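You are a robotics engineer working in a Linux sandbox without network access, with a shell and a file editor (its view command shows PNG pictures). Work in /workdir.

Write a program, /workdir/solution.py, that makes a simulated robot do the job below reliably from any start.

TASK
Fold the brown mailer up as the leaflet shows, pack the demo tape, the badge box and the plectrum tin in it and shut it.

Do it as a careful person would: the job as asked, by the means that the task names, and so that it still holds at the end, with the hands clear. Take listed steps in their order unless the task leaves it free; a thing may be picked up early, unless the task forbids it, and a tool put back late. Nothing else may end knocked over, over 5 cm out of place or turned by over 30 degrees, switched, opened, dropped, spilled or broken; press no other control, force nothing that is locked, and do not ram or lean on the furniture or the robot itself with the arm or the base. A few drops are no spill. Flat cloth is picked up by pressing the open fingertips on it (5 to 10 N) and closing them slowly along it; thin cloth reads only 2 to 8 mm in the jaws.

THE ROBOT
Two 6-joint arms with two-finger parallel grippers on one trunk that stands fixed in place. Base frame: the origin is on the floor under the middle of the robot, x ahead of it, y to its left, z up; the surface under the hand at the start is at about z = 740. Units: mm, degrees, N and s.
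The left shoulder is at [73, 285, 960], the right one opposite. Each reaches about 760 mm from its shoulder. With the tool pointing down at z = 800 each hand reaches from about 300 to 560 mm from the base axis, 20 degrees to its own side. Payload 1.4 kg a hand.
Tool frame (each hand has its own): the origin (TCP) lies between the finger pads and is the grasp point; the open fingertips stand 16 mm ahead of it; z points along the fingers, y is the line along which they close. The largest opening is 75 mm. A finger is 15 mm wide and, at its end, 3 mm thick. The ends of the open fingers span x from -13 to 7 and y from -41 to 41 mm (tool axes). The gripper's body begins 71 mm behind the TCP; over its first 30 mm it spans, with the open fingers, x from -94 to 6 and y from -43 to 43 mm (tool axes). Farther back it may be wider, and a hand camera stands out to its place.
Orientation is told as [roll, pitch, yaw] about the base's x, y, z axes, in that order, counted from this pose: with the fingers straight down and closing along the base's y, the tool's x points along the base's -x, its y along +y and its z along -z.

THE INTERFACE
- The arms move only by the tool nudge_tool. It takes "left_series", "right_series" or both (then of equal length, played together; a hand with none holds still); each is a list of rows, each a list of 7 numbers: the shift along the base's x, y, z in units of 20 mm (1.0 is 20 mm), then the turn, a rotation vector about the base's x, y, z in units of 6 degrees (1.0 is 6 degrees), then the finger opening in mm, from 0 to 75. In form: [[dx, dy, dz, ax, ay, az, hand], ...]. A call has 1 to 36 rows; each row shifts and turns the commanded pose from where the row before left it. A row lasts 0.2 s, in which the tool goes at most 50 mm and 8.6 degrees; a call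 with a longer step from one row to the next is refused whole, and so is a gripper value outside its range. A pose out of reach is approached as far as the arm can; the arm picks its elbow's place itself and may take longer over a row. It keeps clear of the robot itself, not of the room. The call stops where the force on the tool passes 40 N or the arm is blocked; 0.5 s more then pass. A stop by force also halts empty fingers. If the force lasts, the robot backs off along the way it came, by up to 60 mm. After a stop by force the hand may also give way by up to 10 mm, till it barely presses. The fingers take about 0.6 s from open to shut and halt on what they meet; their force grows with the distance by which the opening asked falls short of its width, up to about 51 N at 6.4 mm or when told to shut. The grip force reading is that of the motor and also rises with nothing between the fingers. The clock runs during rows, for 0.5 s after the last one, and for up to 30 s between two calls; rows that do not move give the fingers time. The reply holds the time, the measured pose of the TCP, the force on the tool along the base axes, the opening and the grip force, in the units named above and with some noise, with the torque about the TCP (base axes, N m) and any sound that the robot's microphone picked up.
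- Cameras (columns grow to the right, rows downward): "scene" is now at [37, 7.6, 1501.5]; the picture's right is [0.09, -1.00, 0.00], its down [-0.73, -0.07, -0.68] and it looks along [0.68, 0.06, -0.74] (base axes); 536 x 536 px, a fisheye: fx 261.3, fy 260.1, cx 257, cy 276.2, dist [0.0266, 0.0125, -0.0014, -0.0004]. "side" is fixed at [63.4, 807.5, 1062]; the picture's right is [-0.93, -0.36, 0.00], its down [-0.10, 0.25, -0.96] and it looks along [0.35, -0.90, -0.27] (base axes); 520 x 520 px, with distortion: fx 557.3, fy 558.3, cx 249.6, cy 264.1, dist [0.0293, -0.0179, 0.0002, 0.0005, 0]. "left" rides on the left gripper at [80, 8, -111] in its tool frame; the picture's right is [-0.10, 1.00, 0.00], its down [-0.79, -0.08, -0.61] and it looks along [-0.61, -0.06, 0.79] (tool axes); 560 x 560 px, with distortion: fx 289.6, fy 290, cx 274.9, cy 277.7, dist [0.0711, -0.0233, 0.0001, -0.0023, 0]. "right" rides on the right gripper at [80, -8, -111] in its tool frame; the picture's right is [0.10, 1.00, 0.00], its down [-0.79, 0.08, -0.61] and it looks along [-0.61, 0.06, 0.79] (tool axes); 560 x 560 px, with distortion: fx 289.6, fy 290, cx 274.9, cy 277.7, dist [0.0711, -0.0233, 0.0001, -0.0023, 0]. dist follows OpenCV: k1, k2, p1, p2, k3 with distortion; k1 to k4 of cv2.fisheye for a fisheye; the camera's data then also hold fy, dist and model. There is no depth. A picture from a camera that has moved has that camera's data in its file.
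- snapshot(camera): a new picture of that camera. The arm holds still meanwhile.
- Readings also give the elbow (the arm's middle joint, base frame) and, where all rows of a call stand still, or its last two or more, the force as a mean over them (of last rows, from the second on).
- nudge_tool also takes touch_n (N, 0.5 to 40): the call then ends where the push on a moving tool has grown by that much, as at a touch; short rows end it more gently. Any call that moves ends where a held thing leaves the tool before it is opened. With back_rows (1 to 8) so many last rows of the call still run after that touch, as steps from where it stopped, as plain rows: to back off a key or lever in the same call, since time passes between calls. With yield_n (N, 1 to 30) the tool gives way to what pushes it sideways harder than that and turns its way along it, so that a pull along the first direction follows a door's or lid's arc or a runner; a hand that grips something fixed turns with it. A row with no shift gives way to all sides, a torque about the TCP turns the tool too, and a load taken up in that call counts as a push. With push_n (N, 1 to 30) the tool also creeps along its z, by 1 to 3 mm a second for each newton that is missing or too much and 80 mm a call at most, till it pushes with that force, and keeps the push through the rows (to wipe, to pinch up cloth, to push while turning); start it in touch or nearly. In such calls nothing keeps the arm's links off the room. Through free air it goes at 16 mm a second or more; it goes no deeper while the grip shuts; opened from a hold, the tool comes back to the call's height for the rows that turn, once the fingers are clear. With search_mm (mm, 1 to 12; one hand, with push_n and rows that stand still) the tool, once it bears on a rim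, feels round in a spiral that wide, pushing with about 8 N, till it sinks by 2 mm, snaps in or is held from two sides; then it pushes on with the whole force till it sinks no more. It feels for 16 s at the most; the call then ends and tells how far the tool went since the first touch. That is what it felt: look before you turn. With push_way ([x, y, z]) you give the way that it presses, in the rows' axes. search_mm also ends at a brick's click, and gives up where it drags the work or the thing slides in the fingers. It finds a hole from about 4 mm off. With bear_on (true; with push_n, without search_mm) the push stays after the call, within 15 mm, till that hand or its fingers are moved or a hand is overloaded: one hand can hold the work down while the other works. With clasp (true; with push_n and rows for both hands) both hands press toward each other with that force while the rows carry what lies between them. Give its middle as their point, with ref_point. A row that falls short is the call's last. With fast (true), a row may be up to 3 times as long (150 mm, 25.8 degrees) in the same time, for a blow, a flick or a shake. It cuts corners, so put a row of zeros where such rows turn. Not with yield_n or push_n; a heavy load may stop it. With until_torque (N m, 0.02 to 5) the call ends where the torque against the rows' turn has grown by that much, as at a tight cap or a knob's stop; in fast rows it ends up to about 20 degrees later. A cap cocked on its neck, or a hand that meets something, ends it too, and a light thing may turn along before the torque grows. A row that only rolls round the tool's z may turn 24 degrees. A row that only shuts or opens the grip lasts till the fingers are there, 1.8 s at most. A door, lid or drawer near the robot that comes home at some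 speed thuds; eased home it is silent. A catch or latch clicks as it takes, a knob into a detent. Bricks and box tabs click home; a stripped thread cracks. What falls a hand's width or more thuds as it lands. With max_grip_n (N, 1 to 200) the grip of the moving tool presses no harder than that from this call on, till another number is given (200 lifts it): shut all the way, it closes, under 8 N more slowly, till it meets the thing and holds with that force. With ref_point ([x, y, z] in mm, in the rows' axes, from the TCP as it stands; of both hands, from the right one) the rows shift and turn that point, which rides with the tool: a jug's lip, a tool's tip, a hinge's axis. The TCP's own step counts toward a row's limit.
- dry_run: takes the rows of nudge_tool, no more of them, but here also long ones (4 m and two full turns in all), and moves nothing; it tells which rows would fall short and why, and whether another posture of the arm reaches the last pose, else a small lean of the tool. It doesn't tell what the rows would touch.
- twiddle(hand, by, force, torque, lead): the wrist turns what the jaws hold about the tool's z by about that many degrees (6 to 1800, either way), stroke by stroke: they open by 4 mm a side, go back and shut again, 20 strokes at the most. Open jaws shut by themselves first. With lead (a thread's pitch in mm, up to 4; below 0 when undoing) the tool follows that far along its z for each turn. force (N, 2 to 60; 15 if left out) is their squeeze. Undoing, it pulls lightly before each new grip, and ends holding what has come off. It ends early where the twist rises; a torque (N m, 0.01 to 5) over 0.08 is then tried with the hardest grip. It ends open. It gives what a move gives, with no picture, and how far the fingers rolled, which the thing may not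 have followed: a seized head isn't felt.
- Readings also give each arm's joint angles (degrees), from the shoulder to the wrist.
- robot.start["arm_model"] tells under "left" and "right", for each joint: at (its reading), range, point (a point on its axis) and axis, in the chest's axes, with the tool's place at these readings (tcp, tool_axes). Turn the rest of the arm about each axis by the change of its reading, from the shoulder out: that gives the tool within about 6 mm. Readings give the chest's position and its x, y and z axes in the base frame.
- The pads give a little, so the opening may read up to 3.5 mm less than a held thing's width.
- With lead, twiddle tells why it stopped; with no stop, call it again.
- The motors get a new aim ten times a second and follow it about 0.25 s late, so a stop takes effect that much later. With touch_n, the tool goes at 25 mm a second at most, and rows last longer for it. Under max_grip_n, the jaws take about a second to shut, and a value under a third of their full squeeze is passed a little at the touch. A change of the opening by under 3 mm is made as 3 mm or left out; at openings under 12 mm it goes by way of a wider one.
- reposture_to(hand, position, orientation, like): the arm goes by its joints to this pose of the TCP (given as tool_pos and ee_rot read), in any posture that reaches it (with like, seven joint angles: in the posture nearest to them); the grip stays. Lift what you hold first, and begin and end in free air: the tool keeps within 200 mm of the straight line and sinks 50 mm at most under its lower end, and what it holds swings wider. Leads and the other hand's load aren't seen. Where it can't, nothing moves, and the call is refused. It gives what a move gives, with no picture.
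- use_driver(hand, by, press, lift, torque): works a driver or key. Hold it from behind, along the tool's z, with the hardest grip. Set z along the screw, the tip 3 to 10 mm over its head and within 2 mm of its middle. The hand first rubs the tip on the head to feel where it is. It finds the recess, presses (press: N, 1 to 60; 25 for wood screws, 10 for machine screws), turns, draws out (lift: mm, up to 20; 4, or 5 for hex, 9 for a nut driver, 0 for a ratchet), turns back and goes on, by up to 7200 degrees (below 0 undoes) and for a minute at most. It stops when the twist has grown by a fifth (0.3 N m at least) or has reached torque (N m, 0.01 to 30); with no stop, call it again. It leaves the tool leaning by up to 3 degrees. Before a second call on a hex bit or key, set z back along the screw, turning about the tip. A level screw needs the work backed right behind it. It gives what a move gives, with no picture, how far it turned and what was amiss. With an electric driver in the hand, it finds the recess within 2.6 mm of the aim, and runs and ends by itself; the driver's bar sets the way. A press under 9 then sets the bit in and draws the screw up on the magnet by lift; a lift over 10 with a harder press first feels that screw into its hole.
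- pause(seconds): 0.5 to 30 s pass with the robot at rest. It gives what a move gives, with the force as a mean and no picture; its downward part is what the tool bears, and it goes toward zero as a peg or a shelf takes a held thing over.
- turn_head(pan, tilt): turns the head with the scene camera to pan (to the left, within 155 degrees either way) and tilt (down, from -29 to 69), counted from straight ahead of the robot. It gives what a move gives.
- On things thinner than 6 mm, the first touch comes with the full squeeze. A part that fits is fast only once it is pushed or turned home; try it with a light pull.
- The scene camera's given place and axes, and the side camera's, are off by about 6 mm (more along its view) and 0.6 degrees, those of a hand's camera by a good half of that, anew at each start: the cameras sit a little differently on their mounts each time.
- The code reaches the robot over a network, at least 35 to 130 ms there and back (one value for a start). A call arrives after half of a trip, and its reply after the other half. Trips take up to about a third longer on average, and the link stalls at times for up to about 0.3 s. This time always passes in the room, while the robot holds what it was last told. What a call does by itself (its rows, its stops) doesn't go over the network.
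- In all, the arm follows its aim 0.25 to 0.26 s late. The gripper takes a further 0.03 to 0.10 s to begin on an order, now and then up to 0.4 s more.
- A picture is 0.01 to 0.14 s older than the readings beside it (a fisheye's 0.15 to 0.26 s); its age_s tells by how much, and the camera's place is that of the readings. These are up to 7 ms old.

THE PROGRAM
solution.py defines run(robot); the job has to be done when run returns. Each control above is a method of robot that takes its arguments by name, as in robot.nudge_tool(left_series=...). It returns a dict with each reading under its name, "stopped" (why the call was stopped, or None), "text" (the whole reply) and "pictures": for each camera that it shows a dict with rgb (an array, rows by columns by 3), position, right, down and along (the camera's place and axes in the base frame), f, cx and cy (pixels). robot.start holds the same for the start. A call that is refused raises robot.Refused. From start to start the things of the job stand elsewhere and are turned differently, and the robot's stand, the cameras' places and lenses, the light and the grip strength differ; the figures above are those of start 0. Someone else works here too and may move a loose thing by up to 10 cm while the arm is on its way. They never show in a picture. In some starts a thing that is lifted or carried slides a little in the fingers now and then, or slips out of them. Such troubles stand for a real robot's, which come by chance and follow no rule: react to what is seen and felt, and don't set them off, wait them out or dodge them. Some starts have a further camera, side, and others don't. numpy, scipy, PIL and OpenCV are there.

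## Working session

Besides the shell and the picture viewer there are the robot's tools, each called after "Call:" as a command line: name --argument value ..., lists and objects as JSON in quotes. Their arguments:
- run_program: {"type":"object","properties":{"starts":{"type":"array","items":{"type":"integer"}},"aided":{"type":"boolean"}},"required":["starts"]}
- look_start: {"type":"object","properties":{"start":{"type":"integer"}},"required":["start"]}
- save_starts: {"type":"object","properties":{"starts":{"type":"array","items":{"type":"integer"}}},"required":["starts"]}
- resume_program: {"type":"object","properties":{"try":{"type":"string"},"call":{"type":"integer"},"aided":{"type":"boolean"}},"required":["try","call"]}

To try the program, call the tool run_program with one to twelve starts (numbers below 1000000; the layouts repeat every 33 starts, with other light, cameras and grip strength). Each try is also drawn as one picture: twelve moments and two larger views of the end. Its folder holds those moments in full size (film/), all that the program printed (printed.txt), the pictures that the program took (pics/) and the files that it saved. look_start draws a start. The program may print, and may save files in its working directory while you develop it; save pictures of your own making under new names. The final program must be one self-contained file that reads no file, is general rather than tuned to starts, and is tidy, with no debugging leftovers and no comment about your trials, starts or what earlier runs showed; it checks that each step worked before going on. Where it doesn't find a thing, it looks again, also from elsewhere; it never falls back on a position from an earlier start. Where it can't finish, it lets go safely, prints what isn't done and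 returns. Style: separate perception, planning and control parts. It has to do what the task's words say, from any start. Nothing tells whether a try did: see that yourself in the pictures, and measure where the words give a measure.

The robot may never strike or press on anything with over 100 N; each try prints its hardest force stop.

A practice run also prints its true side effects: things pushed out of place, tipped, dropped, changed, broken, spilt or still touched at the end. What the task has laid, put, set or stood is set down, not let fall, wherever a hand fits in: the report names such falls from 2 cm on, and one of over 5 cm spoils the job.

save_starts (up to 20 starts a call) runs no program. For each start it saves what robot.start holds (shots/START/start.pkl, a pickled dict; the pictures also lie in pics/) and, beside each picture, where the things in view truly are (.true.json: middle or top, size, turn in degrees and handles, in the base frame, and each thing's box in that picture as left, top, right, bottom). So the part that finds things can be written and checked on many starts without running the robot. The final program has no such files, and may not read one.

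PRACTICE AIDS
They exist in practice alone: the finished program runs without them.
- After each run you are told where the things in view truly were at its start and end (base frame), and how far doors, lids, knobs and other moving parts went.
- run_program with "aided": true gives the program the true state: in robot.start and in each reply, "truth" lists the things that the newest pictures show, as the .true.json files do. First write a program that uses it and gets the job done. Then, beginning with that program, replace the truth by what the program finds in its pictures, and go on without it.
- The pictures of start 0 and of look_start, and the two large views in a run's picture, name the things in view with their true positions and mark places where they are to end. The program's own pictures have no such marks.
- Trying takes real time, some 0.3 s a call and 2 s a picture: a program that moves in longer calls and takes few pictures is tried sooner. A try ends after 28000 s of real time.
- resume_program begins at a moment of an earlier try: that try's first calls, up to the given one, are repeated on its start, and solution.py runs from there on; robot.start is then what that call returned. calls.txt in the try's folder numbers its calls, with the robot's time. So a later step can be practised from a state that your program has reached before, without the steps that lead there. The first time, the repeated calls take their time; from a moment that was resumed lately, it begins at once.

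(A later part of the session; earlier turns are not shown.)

```bash
cd /workdir && sed -n 1,400p src/e_job.py
```

```text
# ======================================================================================
# The job: each step is tried, looked at and, if need be, tried again
# ======================================================================================


class Job:
    TRIES = 3

    def __init__(self, robot):
        self.body = Body(robot)
        self.arms = self.body.arms
        self.mailer, self.items, self.side = None, {}, 1
        self.outcomes, self.locked = [], set()

    def steps(self):
        walls = {-1: 'left', 1: 'right'}
        return [('find the mailer', self.find_bearings),
                ('make room for it', self.make_room),
                ('fold the front wall', self.fold_front),
                ('fold the back wall', self.fold_back),
                *((f'turn the {name} ears in', partial(self.fold_ears, s)) for s, name in reversed(walls.items())),
                *((f'roll the {name} wall', partial(self.fold_side, s)) for s, name in walls.items()),
                *((f'pack the {name}', partial(self.pack, name)) for name in BERTHS),
                *((f'fold the {name} wing', partial(self.fold_wing, s)) for s, name in walls.items()),
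                ('fold the tuck flap', self.fold_flap),
                ('shut the lid', self.shut)]

    # Moving about

    def play(self, hand, *phases, **options):
        for ways in phases:
            self.body.move({hand: ways}, **options)

    def room(self, hand, but=None):
        mailers = [self.mailer, *self.outcomes] if self.mailer else []
        items = [item for name, item in self.items.items() if name != but]
        return Room(mailers, items, self.arms[OTHER[hand]].balls())

    def routed(self, hand, ways):
        """These ways, with a route through free air to the first of them."""
        return self.room(hand).route(hand, self.arms[hand].here(), ways[0]) + ways[1:]

    def visit(self, hand, ways, **options):
        self.play(hand, self.routed(hand, ways), **options)

    def pose_both(self, pose):
        routes = {hand: self.routed(hand, [pose(hand)]) for hand in SIDE}
        self.body.move(routes)
        for hand, route in routes.items():
            if len(route) > 4:
                self.arms[hand].get_in_step()

    def expect_grip(self, hand, least, what):
        if self.arms[hand].width < least:
            raise Trouble(f'the {hand} hand has no hold of the {what}')

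    def pinch(self, hand, way, what, opening=50):
        self.visit(hand, [way.back(60, opening=opening), way.but(step=15)])
        self.play(hand, [way.but(opening=0, rows=1)], settle=2)
        self.expect_grip(hand, 1.2, what)

    def let_go(self, hand, opening=50):
        here = self.arms[hand].here()
        self.play(hand, [here.but(rows=2), here.but(opening=opening, rows=3), here.back(60, opening=opening)], settle=0)

    def lift_off(self, hand):
        here = self.arms[hand].here()
        self.play(hand, [here.but(rows=2), here.raised(850)], settle=0)

    def back_out(self):
        """Free both hands from whatever they were at."""
        for hand, arm in self.arms.items():
            if self.room(hand).clearance(hand, arm.here(), arm.width) > 25:
                continue
            pinching = arm.aim.opening < arm.width - 0.8
            here = arm.here().but(opening=min(arm.width + 25, 75) if pinching else arm.aim.opening)
            for out in (here.back(60), here.back(25).but(50 * UP), here.but(60 * UP)):
                with suppress(Trouble):
                    self.play(hand, [here.but(rows=4), out.but(step=12)], max_grip_n=200)
                    break

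    # Looking

    def survey(self, ranges=None):
        """Stand back and read the mailer's place, and the creases in ranges, from three sides."""
        self.pose_both(watching)
        guesses = [*self.outcomes, self.mailer]
        fit = read_mailer(guesses, [self.body.view(name) for name in ('scene', *SIDE)], ranges or {})
        if fit.share < FAIR_FIT:
            self.pose_both(stowed)
            fit = read_mailer(guesses, [self.body.view('scene')], ranges or {})
        if fit.share < FAIR_FIT:
            raise Trouble('the mailer cannot be made out')
        self.mailer, self.outcomes = fit.mailer, []

    def glance(self, *hands):
        """Check the mailer's place while the hands are at work on it."""
        fit = read_mailer([self.mailer], [self.body.view(name) for name in ('scene', *hands)], {})
        if fit.share >= GOOD_FIT:
            distance, turn = offset_from(fit.mailer, (*self.mailer.pos[:2], self.mailer.yaw))
            self.mailer = self.mailer.placed(*fit.mailer.pos[:2], fit.mailer.yaw)
            if distance > 20 or turn > 10:
                raise Trouble('the mailer has moved')

    def locate(self, name):
        """Find a thing on the table: with the head's camera, else with the hands' from several places."""
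        self.pose_both(stowed)
        item = find_item(self.body.view('scene'), name)
        own = BERTHS[name].hand
        for hand, pose in ((hand, pose) for hand in (own, OTHER[own]) for pose in searching(hand)):
            if item:
                break
            self.body.move({hand: self.routed(hand, [pose]), OTHER[hand]: self.routed(OTHER[hand], [stowed(OTHER[hand])])})
            item = find_item(self.body.view(hand), name)
        if not item:
            raise Trouble(f'the {name} is not to be seen')
        self.items[name] = item

    def find_blank(self):
        self.pose_both(stowed)
        scene = self.body.view('scene')
        rough, _ = find_mailer(scene, Mailer(400, 0, 0), range(0, 360, 4), 1000)
        fit = fit_outline(rough, [scene], [(0, 0)], (20, 6))
        return scene, fit.mailer if fit.share >= FAIR_FIT else None

    def find_bearings(self):
        """Find the flat blank, and use it as a chart to learn where the hands and the cameras truly are."""
        self.body.call('turn_head', pan=0, tilt=62)
        (scene, blank), shots = self.find_blank(), []
        for attempt in range(self.TRIES + 1):
            if blank is None:
                self.body.call('turn_head', pan=0, tilt=58 - 3 * attempt)
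                scene, blank = self.find_blank()
                continue
            self.mailer = blank
            self.items = {name: item for name in SIZES if (item := find_item(scene, name))}
            for hand, arm in self.arms.items():
                for view in calibration_views(hand, blank.pos, 13, attempt):
                    self.visit(hand, [view])
                    shots.append(arm.shot(self.body.camera(hand)))
                self.visit(hand, [stowed(hand)])
            scene, blank = self.find_blank()
            if blank is None or max(offset_from(blank, (*self.mailer.pos[:2], self.mailer.yaw))) > 2:
                shots = []
                continue
            errors, exact, count = calibrate(blank, shots)
            if count >= 6:
                break
        else:
            raise Trouble('the flat blank cannot be made out')
        head = locate_camera(scene, exact).cameras[0]
        self.mailer, self.body.head_pose = exact, (head.pos, head.R)
        for hand, arm in self.arms.items():
            self.body.tints[hand] = np.median([shot.camera.tint for shot in shots if shot.hand == hand], 0)
            arm.errors = errors[hand]
            arm.rebase()

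    # Trying

    def achieve(self, done, attempt, look, tries=TRIES):
        """Make attempts, and look after each, till a thing is done."""
        for _ in range(tries):
            if done():
                return
            try:
                attempt()
            except Trouble as trouble:
                print(f'Starting over: {trouble}.')
                self.back_out()
            look()
        if not done():
            raise Trouble(f'it did not work in {tries} attempts')

    def achieve_fold(self, attempt, ranges, least, prepare):
        """Fold till the first crease in ranges rests at the least angle or more."""
        def prepared_attempt():
            prepare()
            attempt()
        crease = next(iter(ranges))
        self.achieve(lambda: self.mailer.angles[crease] >= least, prepared_attempt, lambda: self.survey(ranges))

    def expect(self, *shapes):
        """Note the angles that the mailer may have after the stroke that now begins."""
        self.outcomes = [self.mailer.bent(angles) for angles in shapes]

    def is_at(self, station, distance, turn):
        return np.less(offset_from(self.mailer, station), (distance, turn)).all()

    # The things to pack

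    def close_in(self, plan):
        """Look at a thing from ever closer. Returns the plan for where it truly stands, or None if it has moved."""
        name = plan.item.name
        for stage in range(len(plan.looks)):
            self.play(plan.hand, [plan.looks[stage]] if stage else self.routed(plan.hand, plan.looks[:1]))
            seen = find_item(self.body.view(plan.hand), name, near=plan.item.foot)
            if seen is None:
                raise Trouble(f'the {name} is not where it was')
            self.items[name], turn = seen, wrap(seen.yaw - plan.item.yaw, 180)
            if np.linalg.norm(seen.foot - plan.item.foot) > 15 or abs(turn) > 15:
                self.play(plan.hand, plan.looks[:1], settle=0)
                return None
            plan = plan.from_place(replace(seen, yaw=plan.item.yaw + turn))
        return plan

    def pick_up(self, name, plan_for):
        """Take a thing, and return the plan that it is held for."""
        for _ in range(self.TRIES):
            plan = plan_for(self.items[name])
            if plan is None:
                raise Trouble(f'there is no way to take the {name} where it stands')
            if plan := self.close_in(plan):
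                break
        else:
            raise Trouble(f'the {name} keeps moving')
        self.play(plan.hand, plan.take, settle=2)
        if self.arms[plan.hand].finger()[2] > plan.grip.p[2] + 8:
            raise Trouble(f'the fingers have landed on the {name}')
        self.play(plan.hand, [plan.grip.but(opening=plan.item.size[1] + 14, rows=3)], settle=0)
        self.play(plan.hand, [plan.grip.but(opening=0, rows=1)], settle=9, max_grip_n=25)
        self.expect_grip(plan.hand, plan.item.size[1] - 6, name)
        return plan

    def carry(self, name, plan_for):
        plan = self.pick_up(name, plan_for)
        arm = self.arms[plan.hand]
        least = arm.width - 6
        try:
            for ways in (plan.lift, plan.track, plan.lower):
                self.play(plan.hand, ways, carrying=True)
                self.expect_grip(plan.hand, least, name)
        except Trouble:
            if arm.width > least:
                self.play(plan.hand, plan.way_back(arm.here()), carrying=True)
            raise
        self.items[name] = plan.goal
        self.play(plan.hand, plan.leave, max_grip_n=200)
        return plan

    def park(self, name, swept):
        """Bring a thing to where it is out of the way and handy for packing."""
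        def parked():
            item = self.items[name]
            return out_of_the_way(item, swept) and plan_packing(item, Mailer(*WallHold.STATION))

        def plan_for(item):
            spots = parking_spots(item, [other for other in self.items.values() if other.name != name], swept)
            return plan_parking(item, spots, self.room(BERTHS[name].hand, but=name))

        self.achieve(parked, lambda: self.carry(name, plan_for), lambda: self.locate(name), 4)

    def make_room(self):
        self.side = 1 if abs(wrap(self.mailer.yaw)) <= 90 else -1
        for name in BERTHS:
            self.locate(name)
        path = [slid(self.mailer, flat_station(self.side), share) for share in np.linspace(0, 1, 9)]
        swept = np.vstack([mailer_points(blank) for blank in path])
        for name in sorted(BERTHS, key=lambda name: -abs(self.items[name].foot[1])):
            self.park(name, swept)
        self.survey()

    def pack(self, name):
        def packed():
            return (abs(self.mailer.local(self.items[name].foot)[:2]) < (80, 52)).all()

        def attempt():
            self.park(name, mailer_points(self.mailer))
            self.bring_box(WallHold.STATION)
            plan = self.carry(name, lambda item: plan_packing(item, self.mailer))
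            self.play(plan.hand, plan.exit, settle=0)

        def look():
            self.survey()
            self.visit('right', [peering(self.mailer)])
            inside = seen_in_box(self.body.view('right'), name, self.mailer)
            self.visit('right', [watching('right')], settle=0)
            if inside:
                self.items[name] = BERTHS[name].item(name, self.mailer)
            else:
                self.locate(name)

        self.achieve(packed, attempt, look, 4)

    # The mailer

    def bring_blank(self):
        def shove():
            stroke = Shove(self.mailer, station)
            self.body.move({hand: self.routed(hand, ways) for hand, ways in stroke.approach.items()})
            self.outcomes = [stroke.result]
            self.body.move(stroke.slide)
            if ways := stroke.catch_up({hand: arm.finger() for hand, arm in self.arms.items()}):
                self.body.move(ways)
            self.body.move(stroke.leave)

        station = flat_station(self.side)
        self.achieve(lambda: self.is_at(station, 22, 8), shove, self.survey, 8)

    def bring_box(self, station, distance=12, turn=4):
        def drag():
            stroke = Drag(self.mailer, station)
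            self.visit(OTHER[stroke.hand], [stowed(OTHER[stroke.hand])], settle=0)
            self.pinch(stroke.hand, stroke.grip, 'front wall')
            self.outcomes = [stroke.result]
            self.play(stroke.hand, stroke.track, settle=2)
            self.mailer = stroke.result
            self.let_go(stroke.hand)

        self.achieve(lambda: self.is_at(station, distance, turn), drag, self.survey, 6)

    def fold_front(self):
        def attempt():
            hand, holder = HAND_AT[self.side], HAND_AT[-self.side]
            self.visit(holder, FrontFold(self.mailer, self.side).hold)
            self.glance(holder, hand)
            stroke = FrontFold(self.mailer, self.side, next(forces))
            self.visit(hand, stroke.approach, settle=0)
            for _ in range(6 if self.mailer.angles['front'] < 15 else 0):
                self.play(hand, stroke.catch)
                self.play(hand, stroke.lift, settle=0)
                caught = stroke.edge_caught(self.arms[hand].finger(stroke.lift[-1].pad))
                self.play(hand, stroke.lower if caught else stroke.start_over, settle=0)
                if caught:
                    break
            self.expect({'front': 89, **dict.fromkeys(ears, -25)})
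            self.play(hand, *stroke.fold)
            self.body.wait(3)
            self.play(hand, stroke.leave)
            self.lift_off(holder)

        forces, ears = iter((19, 21, 24)), {('front ear', s): (-48, 12) for s in BOX_SIDES}
        self.achieve_fold(attempt, {'front': (0, 108), **ears}, 80, self.bring_blank)

    def fold_back(self):
        def attempt():
            hand, holder = HAND_AT[-self.side], HAND_AT[self.side]
            self.pinch(holder, BackFold(self.mailer, self.side).anchor, 'front wall')
            self.mailer = self.mailer.placed(*BackFold.station(self.side))
            stroke = BackFold(self.mailer, self.side)
            self.body.move({holder: stroke.tip_up, hand: self.routed(hand, stroke.approach)})
            self.play(hand, stroke.scoop)
            self.play(holder, stroke.set_down, settle=0)
            self.visit(holder, stroke.hold)
            self.glance(holder)
            stroke = BackFold(self.mailer, self.side)
            self.expect({'back': 76, 'lid': -44, **{('back ear', s): -8 for s in BOX_SIDES}})
            self.play(hand, stroke.take, settle=2)
            self.expect_grip(hand, 1.2, 'lid')
            self.play(hand, *stroke.fold)
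            self.lift_off(holder)
            self.visit(holder, [watching(holder)], settle=0)
            self.play(hand, *stroke.overfold)
            self.body.wait(4)
            self.play(hand, stroke.ease)
            self.let_go(hand)

        self.achieve_fold(attempt, {'back': (0, 96), 'lid': (-72, 24)}, 62,
                          lambda: self.bring_box(BackFold.station(self.side), 80, 30))

    def fold_ears(self, side):
        def attempt():
            hand, holder = HAND_AT[side], HAND_AT[-side]
            self.visit(holder, EarFold(self.mailer, 'front', side).hold)
            self.glance(hand)
            todo = [wall for wall in ('front', 'back') if self.mailer.angles[wall + ' ear', side] < 72]
            self.expect(dict.fromkeys(ranges, 89))
            for wall in todo:
                stroke = EarFold(self.mailer, wall, side)
                self.visit(hand, stroke.approach)
                self.play(hand, stroke.take, settle=2)
                self.expect_grip(hand, 1.2, wall + ' ear')
                self.play(hand, stroke.fold)
                self.body.wait(3)
                self.play(hand, stroke.ease)
                self.play(hand, stroke.leave, settle=0)
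            self.lift_off(holder)

        def prepared_attempt():
            self.bring_box(box_station(370))
            attempt()

        ranges = {('front ear', side): (-36, 108), ('back ear', side): (-12, 108)}
        self.achieve(lambda: min(self.mailer.angles[ear] for ear in ranges) >= 72, prepared_attempt,
                     lambda: self.survey(ranges))

    def fold_side(self, side):
        def attempt():
            hand, holder = HAND_AT[side], HAND_AT[-side]
            self.bring_box(box_station(385))
            stroke = SideFold(self.mailer, side)
            self.pinch(holder, stroke.anchor, 'far side', 40)
            self.body.move({holder: stroke.tip_up, hand: self.routed(hand, stroke.approach)})
            self.play(hand, stroke.scoop)
            self.play(holder, stroke.set_down, settle=0)
            self.mailer = self.mailer.bent({'back': 88})
            self.glance(holder)
            stroke, clicks = SideFold(self.mailer, side), self.body.clicks
            self.expect({**dict.fromkeys(ranges, 90), 'front': 88}, dict(zip(ranges, (50, 50, 65))))
```

```bash
cd /workdir && sed -n 400,520p src/e_job.py; cat dev/hook.py; cat sm.sh lg.sh
```

```text
            self.expect({**dict.fromkeys(ranges, 90), 'front': 88}, dict(zip(ranges, (50, 50, 65))))
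            self.play(hand, *stroke.fold)
            if not stroke.dipped(self.arms[hand].finger(stroke.pad)):
                raise Trouble('the inner wall does not go into the box')
            self.play(hand, stroke.squeeze[0], settle=0)
            self.play(hand, stroke.squeeze[1], settle=2)
            self.play(hand, *stroke.push_home, max_grip_n=6)
            if self.body.clicks == clicks:
                self.play(hand, stroke.push_home[0])
                self.let_go(holder, 35)
                self.play(hand, *stroke.push_home[1:])
            if self.body.clicks > clicks:
                self.locked.add(side)
            self.play(hand, stroke.leave, settle=0, max_grip_n=200)
            self.visit(hand, [watching(hand)], settle=0)
            if self.arms[holder].width < 20:
                self.let_go(holder, 35)

        ranges = {('outer', side): (0, 96), ('top', side): (0, 96), ('inner', side): (0, 120)}
        self.achieve(lambda: side in self.locked and self.mailer.angles['outer', side] > 75, attempt,
                     lambda: self.survey({**ranges, 'back': (66, 96)}))

    @contextmanager
    def wall_held(self, side):
        hand, hold = HAND_AT[side], WallHold(self.mailer, side)
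        self.visit(hand, hold.approach)
        self.play(hand, hold.take)
        self.expect_grip(hand, 5, 'side wall')
        self.mailer = hold.result
        self.play(hand, hold.hold)
        self.glance(OTHER[hand])
        yield
        self.play(hand, hold.leave, settle=0)

    def raise_lid(self, side):
        def attempt():
            with self.wall_held(-side):
                stroke = LidLift(self.mailer, side, next(tops))
                self.expect({'lid': -15})
                self.visit(HAND_AT[side], stroke.approach)
                self.play(HAND_AT[side], stroke.push)
                self.body.wait(2)
                self.play(HAND_AT[side], stroke.leave)

        tops = iter((-5, 3, 11))
        self.achieve_fold(attempt, {'lid': (-60, 18)}, -21, lambda: self.bring_box(WallHold.STATION, 25, 8))

    def fold_wing(self, side):
        def attempt():
            with self.wall_held(-side):
                stroke = WingFold(self.mailer, side)
                self.expect({('wing', side): 92})
                self.visit(HAND_AT[side], stroke.approach)
                self.play(HAND_AT[side], *stroke.fold)
                self.body.wait(3)
                self.play(HAND_AT[side], stroke.leave)

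        self.achieve_fold(attempt, {('wing', side): (-12, 108), 'lid': (-42, 30)}, 80, lambda: self.raise_lid(side))

    def fold_flap(self):
        def attempt():
            with self.wall_held(-1):
                stroke = FlapFold(self.mailer, 1)
                self.expect({'flap': 60})
                self.visit(HAND_AT[1], stroke.approach)
                self.play(HAND_AT[1], stroke.take, settle=2)
                self.expect_grip(HAND_AT[1], 1.2, 'tuck flap')
                self.play(HAND_AT[1], *stroke.fold)
                self.body.wait(2)
                self.play(HAND_AT[1], stroke.ease)
                self.let_go(HAND_AT[1], 40)

        self.achieve_fold(attempt, {'flap': (0, 96), 'lid': (-42, 30)}, 42,
                          lambda: self.bring_box(WallHold.STATION, 25, 8))

    def shut(self):
        def attempt():
            hand, holder = HAND_AT[1], HAND_AT[-1]
            self.visit(holder, Closing(self.mailer, 1).hold)
            self.glance(hand)
            stroke = Closing(self.mailer, 1)
            self.expect({'lid': 90, 'flap': 92}, {'lid': 45, 'flap': 70})
            self.visit(hand, stroke.approach)
            self.play(hand, *stroke.swing, *stroke.tuck)
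            self.body.move({hand: stroke.spread, holder: stroke.unhold})
            self.play(hand, *stroke.press, settle=2)
            self.play(hand, stroke.leave)
            self.body.wait(3)

        self.achieve_fold(attempt, {'lid': (-24, 90), 'flap': (30, 108)}, 84,
                          lambda: self.bring_box(WallHold.STATION, 15, 6))

    def stand_clear(self):
        with suppress(Trouble):
            self.back_out()
            self.pose_both(stowed)


def run(robot):
    job = Job(robot)
    steps = job.steps()
    try:
        while steps:
            steps[0][1]()
            steps.pop(0)
    except Trouble as trouble:
        print(f'Giving up: {trouble}. Not done:', '; '.join(name for name, _ in steps) + '.')
    else:
        print('The mailer is folded, packed and shut.')
    job.stand_clear()


# ---------------------------------------------------------------- development hook
import pickle,builtins,time,glob,inspect,traceback,types
np.set_printoptions(precision=1,suppress=True,linewidth=200)
_LOG=open('log.txt','w')
def print(*a,**k): builtins.print(*a,**k,file=_LOG,flush=True)
NAMES={'front':'front wall','back':'back wall','lid':'lid','flap':'tuck flap'}
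for s_,n_ in ((1,'right'),(-1,'left')):
    for k_,v_ in {'front ear':'front ear','back ear':'back ear','outer':'outer wall','top':'wall top','inner':'inner wall','wing':'lid wing'}.items(): NAMES[k_,s_]=n_+' '+v_
def short(k): return k if isinstance(k,str) else k[0].replace('front ','f').replace('back ','b')+'+-'[k[1]<0]
I=lambda v:'('+','.join('%.0f'%x for x in v)+')'
FINE=False
H=types.SimpleNamespace(n=0,T={},seen=set(),off=np.zeros(3),shown={},clock=0,looks=[],states=[],job=None,text='',t0=time.time(),used=[])
def truth():
    t=H.T['brown mailer']; return Mailer(t['centre'][0]+H.off[0],t['centre'][1]+H.off[1],t['yaw']+H.off[2],{k:H.T[n]['now'] for k,n in NAMES.items() if n in H.T})
def changes():
    if not H.T: return ''
    m=truth(); t=H.T['brown mailer']; a={short(k):round(v,1) if FINE and k in ('back','front') else round(v) for k,v in m.angles.items()}
    a['@']='%d,%d,%d'%(*t['centre'][:2],t['yaw'])+(' T%d'%t['tilt'] if t['tilt'] else '')
    for n in SIZES:
        if n in H.T: u=H.T[n]; a[n[:3]]='%d,%d,%d,%d'%(*u['centre'],u['yaw'])+(',T%d'%u['tilt'] if u['tilt'] else '')
    old,H.shown=H.shown,a
    return ' '.join(f'{k}={v}' for k,v in a.items() if old.get(k,0)!=v)
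def caller():
    fs=[f for f in inspect.stack(0) if isinstance(f.frame.f_locals.get('self'),Job) and f.function not in ('play','visit','<lambda>','<dictcomp>')]
    if not fs: return ''
    src=SRC[fs[0].lineno-1]; k=re.findall(r'(?:stroke|plan|hold)\.(?!hand)(\w+)',src)
    return k[-1] if k else fs[0].function
try: SRC=open(__file__).read().split('\n')
except Exception: SRC=['']*5000
_call=Body.call
def call(self,control,**kw):
    r=_call(self,control,**kw); H.n+=1; H.clock=r.get('clock',H.clock)
    for t in r.get('truth',[]): H.T[t['name'].replace('brown mailer ','')]=t
    H.text+=' '.join(l[-100:] for l in r['text'].split('\n') if 'reach' in l or 'heard' in l)+(' <%s>'%r['stopped'][:110] if r['stopped'] else '')
    if 'left_force' in r: H.r=r
    return r
Body.call=call
_move=Body.move
def move(self,ways,*a,**kw):
    H.text=''
    try: _move(self,ways,*a,**kw)
    finally:
        c=caller(); ch=changes()
        big=any(np.linalg.norm(self.arms[h].finger(w[-1].pad)-w[-1].p)>4.5 for h,w in ways.items()) and H.job.body.head_pose
        if c!='pose_both' and H.job.body.head_pose or ch or H.text or big:
            m=truth() if H.T else H.job.mailer or Mailer(0,0,0); out=[]
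            for h,w in ways.items():
                arm=self.arms[h]; p=arm.finger(w[-1].pad); R=arm.errors.true_pose(arm.q,arm.aim.flanks)[1]
                out.append(f"{h[0]}{I(m.local(p))} F{I(H.r[h+'_force']@m.R)} e{I((p-w[-1].p)@m.R)} r{I(rotvec_of(R@w[-1].R.T)@m.R)} w{arm.width:.1f}")
            print(H.n,c,*(out if c!='pose_both' or big else []),ch,H.text)
Body.move=move
_view=Body.view
def view(self,name):
    cam=_view(self,name); cam.meta=dict(n=H.n,name=name,pos=cam.pos,R=cam.R,tint=cam.tint,balls=np.vstack([a.balls() for a in self.arms.values()])); return cam
Body.view=view
plain=lambda m:(*m.pos[:2],m.yaw,dict(m.angles))
def keep(**k):
    H.looks.append(k); pickle.dump(H.looks,open('looks.pkl','wb'))
_read=read_mailer
def read_mailer(guesses,cameras,ranges,*a,**kw):
    t0=time.process_time(); fit=_read(guesses,cameras,ranges,*a,**kw); f=fit.mailer; c=caller(); line=f'{H.n} {c.upper()} {fit.matched}/{fit.expected}={fit.share:.2f} {time.process_time()-t0:.1f}s'
    if not H.T:
        keep(kind=c,guesses=[plain(g) for g in guesses],ranges=ranges,cams=[k.meta for k in cameras],truth=None,got=plain(f))
        print(line,I((*f.pos[:2],f.yaw)),*[f'{short(k)}={f.angles[k]:.0f}' for k in ranges]); return fit
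    m=truth(); d=(f.pos-m.pos)[:2]; dy=wrap(f.yaw-m.yaw); da={k:f.angles[k]-m.angles[k] for k in PANELS}
    keep(kind=c,guesses=[plain(g) for g in guesses],ranges=ranges,cams=[k.meta for k in cameras],truth=plain(m),got=plain(f))
    bad=np.linalg.norm(d)>7 or abs(dy)>4 or fit.share<FAIR_FIT or any(abs(da[k])>14 for k in ranges if k[0] not in ('top','inner'))
    print(line,'d',I((*d,dy)),*[f'{short(k)}{v:+.0f}' for k,v in da.items() if k in ranges or abs(v)>6],'FIX'*bool(bad and FIX)+'BAD'*bool(bad and not FIX),changes())
    if bad and FIX: fit=Fit(m,fit.cameras,fit.information,100,100)
    return fit
_find=find_item
def find_item(cam,name,near=None,**kw):
    it=_find(cam,name,near,**kw); t=H.T.get(name); keep(kind='item',name=name,cams=[cam.meta],truth=t,off=H.off,near=near)
    if t:
        true=Item(name,vec(t['centre'][0]+H.off[0],t['centre'][1]+H.off[1],TABLE),t['yaw'])
        print(H.n,'ITEM',name,cam.meta['name'],'none' if it is None else I((*(it.foot-true.foot)[:2],wrap(it.yaw-true.yaw,360 if name==TAPE else 180))),changes())
        if it is None and FIX and near is not None and not t['tilt']: it=true; print('FIX')
    else: print(H.n,'ITEM',name,cam.meta['name'],'none' if it is None else I((*it.foot[:2],it.yaw)))
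    return it
_inbox=seen_in_box
def seen_in_box(cam,name,box):
    s=_inbox(cam,name,box); t=H.T.get(name); keep(kind='inbox',name=name,cams=[cam.meta],truth=t,off=H.off,box=plain(box))
    if t:
        m=truth(); l=m.local(vec(*t['centre'])+(*H.off[:2],0)); inside=bool((abs(l[:2])<(84,55)).all()); print(H.n,'INBOX',name,s,I(l),round(wrap(t['yaw']-m.yaw,180)),t['tilt'],'FIX'*(s!=inside and FIX))
        if FIX: s=inside
    else: print(H.n,'INBOX',name,s)
    return s
_cal=calibrate
def calibrate(blank,shots):
    e,b,c=_cal(blank,shots)
    if H.T: H.off=np.zeros(3); m=truth(); H.off=vec(*(b.pos-m.pos)[:2],0)
    print(H.n,'CAL',c,H.off,*[f"{h} {x.terms['zero']} {x.terms['shift']}" for h,x in e.items()]); return e,b,c
def freeze(job,i):
    arms={h:dict(change=np.concatenate(list(a.errors.terms.values()))-ArmErrors.TYPICAL,aim=dict(vars(a.aim)),rest={k:getattr(a,k) for k in ('mount','axes','pose','q','width','in_step')}) for h,a in job.arms.items()}
    H.states.append(dict(n=H.n,clock=H.clock,step=job.steps()[i][0],mailer=job.mailer and plain(job.mailer),items={n:(t.foot,t.yaw) for n,t in job.items.items()},side=job.side,locked=set(job.locked),head=job.body.head_pose,tints=dict(job.body.tints),arms=arms,T=dict(H.T),off=H.off))
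    pickle.dump(H.states,open('steps.pkl','wb'))
def thaw(robot):
    real=robot.start; job=Job(types.SimpleNamespace(start=pickle.load(open('/workdir/shots/0/start.pkl','rb')))); job.body.robot=robot
    f,S=min(((f,s) for f in sorted(glob.glob('/workdir/runs/'+RESUME+'*/steps.pkl')) for s in pickle.load(open(f,'rb'))),key=lambda k:abs(k[1]['clock']-real['clock'])+sum(np.linalg.norm(k[1]['arms'][h]['rest']['pose'][0]-real[h+'_tool_pos']) for h in SIDE))
    job.mailer=Mailer(*S['mailer']); job.items={n:Item(n,*t) for n,t in S['items'].items()}; job.side=S['side']; job.locked=S['locked']; job.body.head_pose=S['head']; job.body.tints=S['tints']
    for h,a in job.arms.items(): d=S['arms'][h]; a.errors=ArmErrors(h,d['change']); a.aim=Aim(**d['aim']); vars(a).update(d['rest'])
    H.n,H.T,H.off=S['n'],S['T'],S['off']; print('resumed',f,S['step']); return job,[n for n,_ in job.steps()].index(S['step'])
def run(robot):
    job,first=thaw(robot) if robot.start.get('clock',1)>0 else (Job(robot),0); H.job=job
    try:
        for i,(name,step) in enumerate(job.steps()):
            if i<first: continue
            freeze(job,i); print(f'== {H.n} {name} sim {H.clock:.0f} real {time.time()-H.t0:.0f}')
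            if name==STOP: break
            step()
        else: print('ALL DONE')
    except Trouble as e: print('GIVING UP',name,e)
    except Exception: print('CRASH',traceback.format_exc())
    job.stand_clear(); job.body.view('scene'); H.shown={}; print('END',changes(),f'sim {H.clock:.0f} real {time.time()-H.t0:.0f}')
# usage: sh sm.sh run
for d in /workdir/runs/$1_start*; do echo "--- ${d##*/}"; awk '/^==/{s=$2" "$3" "$4" "$5" "$6} /Starting|GIVING|CRASH|FIX|BAD|ALL DONE/{print "["s"]",substr($0,1,120)} /^END/{print}' $d/log.txt | sed -E 's/ (fear|bear|outer)[+-]=90//g; s/; the comm.*//' | cut -c1-230; done
# usage: sh lg.sh run start 'from pattern' [lines]
sed -n "/$3/,\$p" /workdir/runs/$1_start$2/log.txt | sed -E 's/ (fear|bear)[+-]\+[0-9]+//g; s/-0([,)])/0\1/g; s/; the commanded pose.*//' | sed -E "s/ (dem|bad|ple)=[-0-9,T]+/${5:+&}/g" | cut -c1-170 | head -${4:-40}
```

```bash
cd /workdir && sh lg.sh 079 8 '== .* fold the left wing' 70
```

```text
== 356 fold the left wing sim 698 real 984
357 approach r(90,-13,57) F(0,-1,1) e(5,-2,1) r(0,0,0) w45.3  
358 take r(88,-13,58) F(0,-1,0) e(4,-1,2) r(0,0,0) w8.7 @=425,-6,-88 
359 hold r(86,-17,51) F(-1,-1,15) e(4,-7,-5) r(-2,0,1) w8.7 @=429,-4,-90 
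361 GLANCE 418/457=0.91 0.1s d (0,-1,0)  
362 approach l(-95,137,96) F(-1,3,0) e(3,-3,-4) r(0,0,0) w0.0  
363 push l(-97,62,131) F(-1,2,0) e(1,-7,-4) r(-2,0,0) w0.0 lid=-2 wing-=10 
365 leave l(-179,95,123) F(1,-2,-1) e(-1,1,0) r(0,0,0) w0.0 back=91 lid=-19 wing-=2 
366 leave r(87,-52,103) F(0,2,-1) e(5,3,2) r(0,0,0) w44.7 lid=-20 top+=89 wing-=1 
370 SURVEY 773/850=0.91 0.2s d (1,1,1) lid-0  
371 approach r(90,-13,56) F(1,-2,2) e(4,-2,0) r(0,0,0) w44.7  
372 take r(87,-15,57) F(0,0,-1) e(2,-3,1) r(0,0,0) w8.7 inner+=91 @=429,-5,-89 
373 hold r(87,-19,49) F(0,0,14) e(4,-7,-7) r(-2,-1,1) w8.7 @=430,-4,-90 
375 GLANCE 444/485=0.92 0.1s d (0,0,0)  
376 approach l(-128,84,120) F(-1,3,0) e(-2,0,-3) r(0,0,0) w61.8 top+=90 wing-=3 
377 fold l(-72,32,142) F(0,-2,0) e(7,0,4) r(1,-1,-1) w61.8 lid=22 wing-=5 
378 fold l(-54,50,139) F(-1,2,2) e(6,6,2) r(3,-1,-1) w41.7 lid=16 wing-=4 
379 fold l(-52,68,132) F(0,-2,0) e(1,11,0) r(3,0,0) w20.7 lid=7 wing-=3 @=430,-5,-90 
380 fold l(-54,74,127) F(1,-2,0) e(-1,7,-1) r(2,1,0) w9.3 lid=6 
382 leave l(-174,36,140) F(1,-2,-1) e(-2,0,0) r(0,0,0) w62.1  
383 leave r(86,-56,103) F(-1,2,0) e(4,0,2) r(0,0,0) w44.7 top+=89 
387 SURVEY 811/863=0.94 0.4s d (1,1,0) lid-0 wing-+0  
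388 approach r(91,-12,57) F(1,0,0) e(5,-2,1) r(0,0,0) w44.7  
389 take r(88,-14,58) F(-1,0,1) e(3,-1,2) r(0,0,0) w8.7 @=430,-6,-89 
390 hold r(86,-19,50) F(1,-1,14) e(5,-8,-6) r(-2,-1,1) w8.7 @=430,-6,-90 
392 GLANCE 455/482=0.94 0.1s d (0,0,0)  
393 approach l(-125,58,130) F(-1,1,0) e(1,-2,-1) r(0,0,-1) w62.1 front=90 
394 fold l(-80,23,131) F(-3,1,1) e(-1,16,9) r(5,0,0) w61.8 lid=32 top+=90 wing-=11 @=429,-6,-90 
395 fold l(-55,30,136) F(-1,1,0) e(6,11,11) r(4,-1,-1) w42.3 lid=31 wing-=8 @=429,-7,-90 
396 fold l(-53,46,138) F(0,-1,1) e(1,14,11) r(5,-1,0) w21.3 lid=24 wing-=6 
397 fold l(-54,53,134) F(0,-1,1) e(0,10,6) r(3,0,0) w10.2 lid=20 wing-=7 
399 leave l(-172,11,124) F(0,-1,0) e(0,-2,0) r(0,0,0) w62.4 lid=6 inner+=90 wing-=3 @=428,-6,-89 
400 leave r(84,-56,104) F(-1,1,-1) e(5,-1,3) r(0,0,0) w45.0 top+=89 inner+=91 
401 pose_both flap=-1 
404 SURVEY 813/867=0.94 0.4s d (1,1,0) lid-0 wing-+0  
405 approach r(90,-11,57) F(0,-1,1) e(3,0,1) r(0,0,0) w45.0  
406 take r(89,-11,57) F(0,0,0) e(2,0,1) r(0,0,0) w8.7 
407 hold r(84,-19,49) F(1,0,16) e(3,-8,-7) r(-2,-1,1) w8.7 @=430,-6,-90 
409 GLANCE 445/480=0.93 0.1s d (-1,1,0)  
410 approach l(-129,59,128) F(0,2,0) e(-2,-2,-2) r(0,0,-1) w62.4  
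411 fold l(-83,24,127) F(-3,1,0) e(-2,17,6) r(5,0,1) w62.4 lid=32 top+=90 wing-=13 @=430,-7,-90 
412 fold l(-55,31,136) F(-1,0,1) e(6,13,10) r(5,-1,0) w41.7 lid=28 wing-=16 
413 fold l(-52,47,137) F(-2,-1,0) e(1,15,10) r(4,0,0) w20.4 lid=21 wing-=13 
414 fold l(-54,52,135) F(0,-1,0) e(0,10,7) r(3,0,0) w10.2 lid=18 inner+=90 
416 leave l(-173,7,124) F(0,-2,0) e(0,-3,-1) r(0,0,0) w62.4 lid=6 wing-=9 @=429,-6,-90 
417 leave r(83,-54,104) F(-1,2,-1) e(3,1,3) r(0,0,0) w45.0 top+=89 inner+=91 
421 SURVEY 809/861=0.94 0.4s d (0,0,0) lid-0 wing-+0  
GIVING UP fold the left wing it did not work in 3 attempts
422 pose_both l(-404,-97,359) F(0,0,0) e(3,-4,1) r(0,0,0) w62.4 r(398,-93,365) F(0,2,2) e(5,0,6) r(1,-1,0) w45.0  
END front=90 back=91 lid=6 flap=-1 fear+=90 bear+=90 outer+=90 top+=89 inner+=91 wing+=-1 fear-=90 bear-=90 outer-=90 top-=89 inner-=90 wing-=9 @=429,-6,-90 sim 843 real 
```

```bash
cd /workdir && sh lg.sh 079 10 '== .* make room' 40 1; grep -n "would meet\|body" runs/079_start10/calls.txt | head -5 | cut -c1-600; grep -n "def reach_margin" -A22 src/a_geometry.py; grep -n "def arm_balls" -B12 -A22 src/a_geometry.py
```

```text
== 59 make room for it sim 77 real 132
61 ITEM badge box scene (0,0,-1) 
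63 ITEM plectrum tin scene (-1,-2,-3) 
65 ITEM demo tape scene (1,2,1) 
66 looks r(400,-51,96) F(0,0,1) e(-1,4,7) r(1,0,3) w74.9   the arm can: row 13 (row 13: the arm would meet the robot's body; short by 10.0 mm and 3.0 degrees)
Starting over: a pose is out of reach.
67 pose_both l(-385,74,358) F(0,1,1) e(0,0,-1) r(0,0,0) w74.9 r(413,61,354) F(0,0,-2) e(-1,1,-4) r(-1,0,0) w74.9  
68 ITEM plectrum tin scene (-1,-3,-3) 
69 looks r(401,-53,103) F(1,-1,1) e(-1,2,15) r(1,-1,4) w74.9   the arm can: row 13 (row 13: the arm would meet the robot's body; short by 14.0 mm and 4.0 degrees)
Starting over: a pose is out of reach.
70 pose_both l(-386,74,358) F(-1,0,0) e(0,1,-1) r(0,0,0) w74.9 r(413,60,354) F(1,-1,-1) e(-1,1,-5) r(-1,1,0) w74.9  
71 ITEM plectrum tin scene (-1,-2,-3) 
72 looks r(401,-52,99) F(1,1,1) e(-1,3,10) r(0,-1,3) w74.9   the arm can: row 13 (row 13: the arm would meet the robot's body; short by 10.0 mm and 3.0 degrees)
Starting over: a pose is out of reach.
73 pose_both l(-386,74,360) F(0,-1,-1) e(-1,0,1) r(0,0,0) w74.9 r(414,59,354) F(0,-1,-2) e(-1,-1,-5) r(-1,1,-1) w74.9  
74 ITEM plectrum tin scene (-1,-2,-3) 
75 looks r(401,-51,100) F(0,0,1) e(-1,4,12) r(0,-1,3) w74.9   the arm can: row 13 (row 13: the arm would meet the robot's body; short by 11.0 mm and 4.0 degrees)
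Starting over: a pose is out of reach.
76 pose_both l(-386,74,360) F(0,1,1) e(-1,0,1) r(0,0,0) w74.9 r(413,59,354) F(0,-1,-1) e(-2,-1,-5) r(-1,0,-1) w74.9  
77 ITEM plectrum tin scene (-1,-3,-3) 
GIVING UP make room for it it did not work in 4 attempts
END @=260,15,-89 dem=422,324,775,-79 bad=454,-234,749,-63 ple=213,-385,748,77 sim 113 real 178
126:def reach_margin(hand, tip, R):
127-    """Degrees left to the nearest joint limit with the fingertips at a pose; negative out of reach."""
128-    q = inverse(hand, tip - R @ TIP, R)
129-    return -99 if q is None else min((q - JOINT_RANGE[:, 0]).min(), (JOINT_RANGE[:, 1] - q).min())
130-
131-
132-def joint_torques(hand, q, force, torque=ZERO, point=ZERO):
133-    """Joint torques with which a point of the tool exerts a force and a torque."""
134-    p, R, points, axes = arm_chain(hand, q)
135-    return np.cross(axes, p + R @ point - points) @ force / 1000 + axes @ torque
136-
137-
138-def weight_torques(hand, q):
139-    """Torques that the arm's own weight puts on its joints."""
140-    _, R, points, axes = arm_chain(hand, q)
141-    centres = np.vstack([(points[1:4] + points[2:5]) / 2, points[4] + 70 * R[:, 2]])
142-    carried = np.array([[1, 1, 1, 1], [1, 1, 1, 1], [0, 1, 1, 1], [0, 0, 1, 1], [0, 0, 0, 1], [0, 0, 0, 1]])
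143-    weights = carried * vec(1.4, 1.0, 0.5, 1.0) * 9.81
144-    levers = np.cross(centres[None] - points[:, None], -UP) / 1000
145-    return np.einsum('jk,jkc,jc->j', weights, levers, axes)
146-
147-
148-FINGER_BALLS = np.array([[0, 2, 10, 7], [-8, 4, -6, 13], [-18, 7, -26, 21], [-12, 10, -48, 20], [-50, 7, -48, 20],
143-    weights = carried * vec(1.4, 1.0, 0.5, 1.0) * 9.81
144-    levers = np.cross(centres[None] - points[:, None], -UP) / 1000
145-    return np.einsum('jk,jkc,jc->j', weights, levers, axes)
146-
147-
148-FINGER_BALLS = np.array([[0, 2, 10, 7], [-8, 4, -6, 13], [-18, 7, -26, 21], [-12, 10, -48, 20], [-50, 7, -48, 20],
149-                         [-80, 5, -56, 14]], float)
150-HAND_BALLS = np.array([[-15, 25, -72, 24], [-15, -25, -72, 24], [-72, 25, -72, 24], [-72, -25, -72, 24],
151-                       [-44, 0, -110, 36], [-44, 0, -150, 36], [-44, 0, -180, 38], [20, 0, -124, 10],
152-                       [50, 0, -124, 10], [88, 0, -122, 24]], float)
153-
154-
155:def arm_balls(hand, q, opening):
156-    """Balls (x, y, z, radius) that fill an arm, from the fingertips to the shoulder."""
157-    p, R, points, axes = arm_chain(hand, q)
158-    finger = FINGER_BALLS + (0, opening / 2, 0, 0)
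159-    balls = np.vstack([finger, finger * (1, -1, 1, 1), HAND_BALLS])
160-    balls[:, :3] = p + balls[:, :3] @ R.T
161-    motor = points[4] + np.outer((45, 85), SIDE[hand] * axes[4])
162-    links = np.vstack([np.linspace(points[3], points[2], 6), np.linspace(points[2], points[1], 6)])
163-    return np.vstack([balls, np.c_[motor, np.full(2, 38)], np.c_[links, np.full(12, 48)]])
164-
165-
166-def tool_axes(back, camera):
167-    """Tool orientation with the wrist toward `back` from the fingertips and the camera toward `camera`."""
168-    z = -unit(back)
169-    x = unit(camera - z * (camera @ z))
170-    return np.column_stack([x, np.cross(z, x), z])
171-
172-
173-CARD = 2.7
174-BOX_SIDES = (1, -1)
175-HAND_AT = {1: 'right', -1: 'left'}
176-
177-
```

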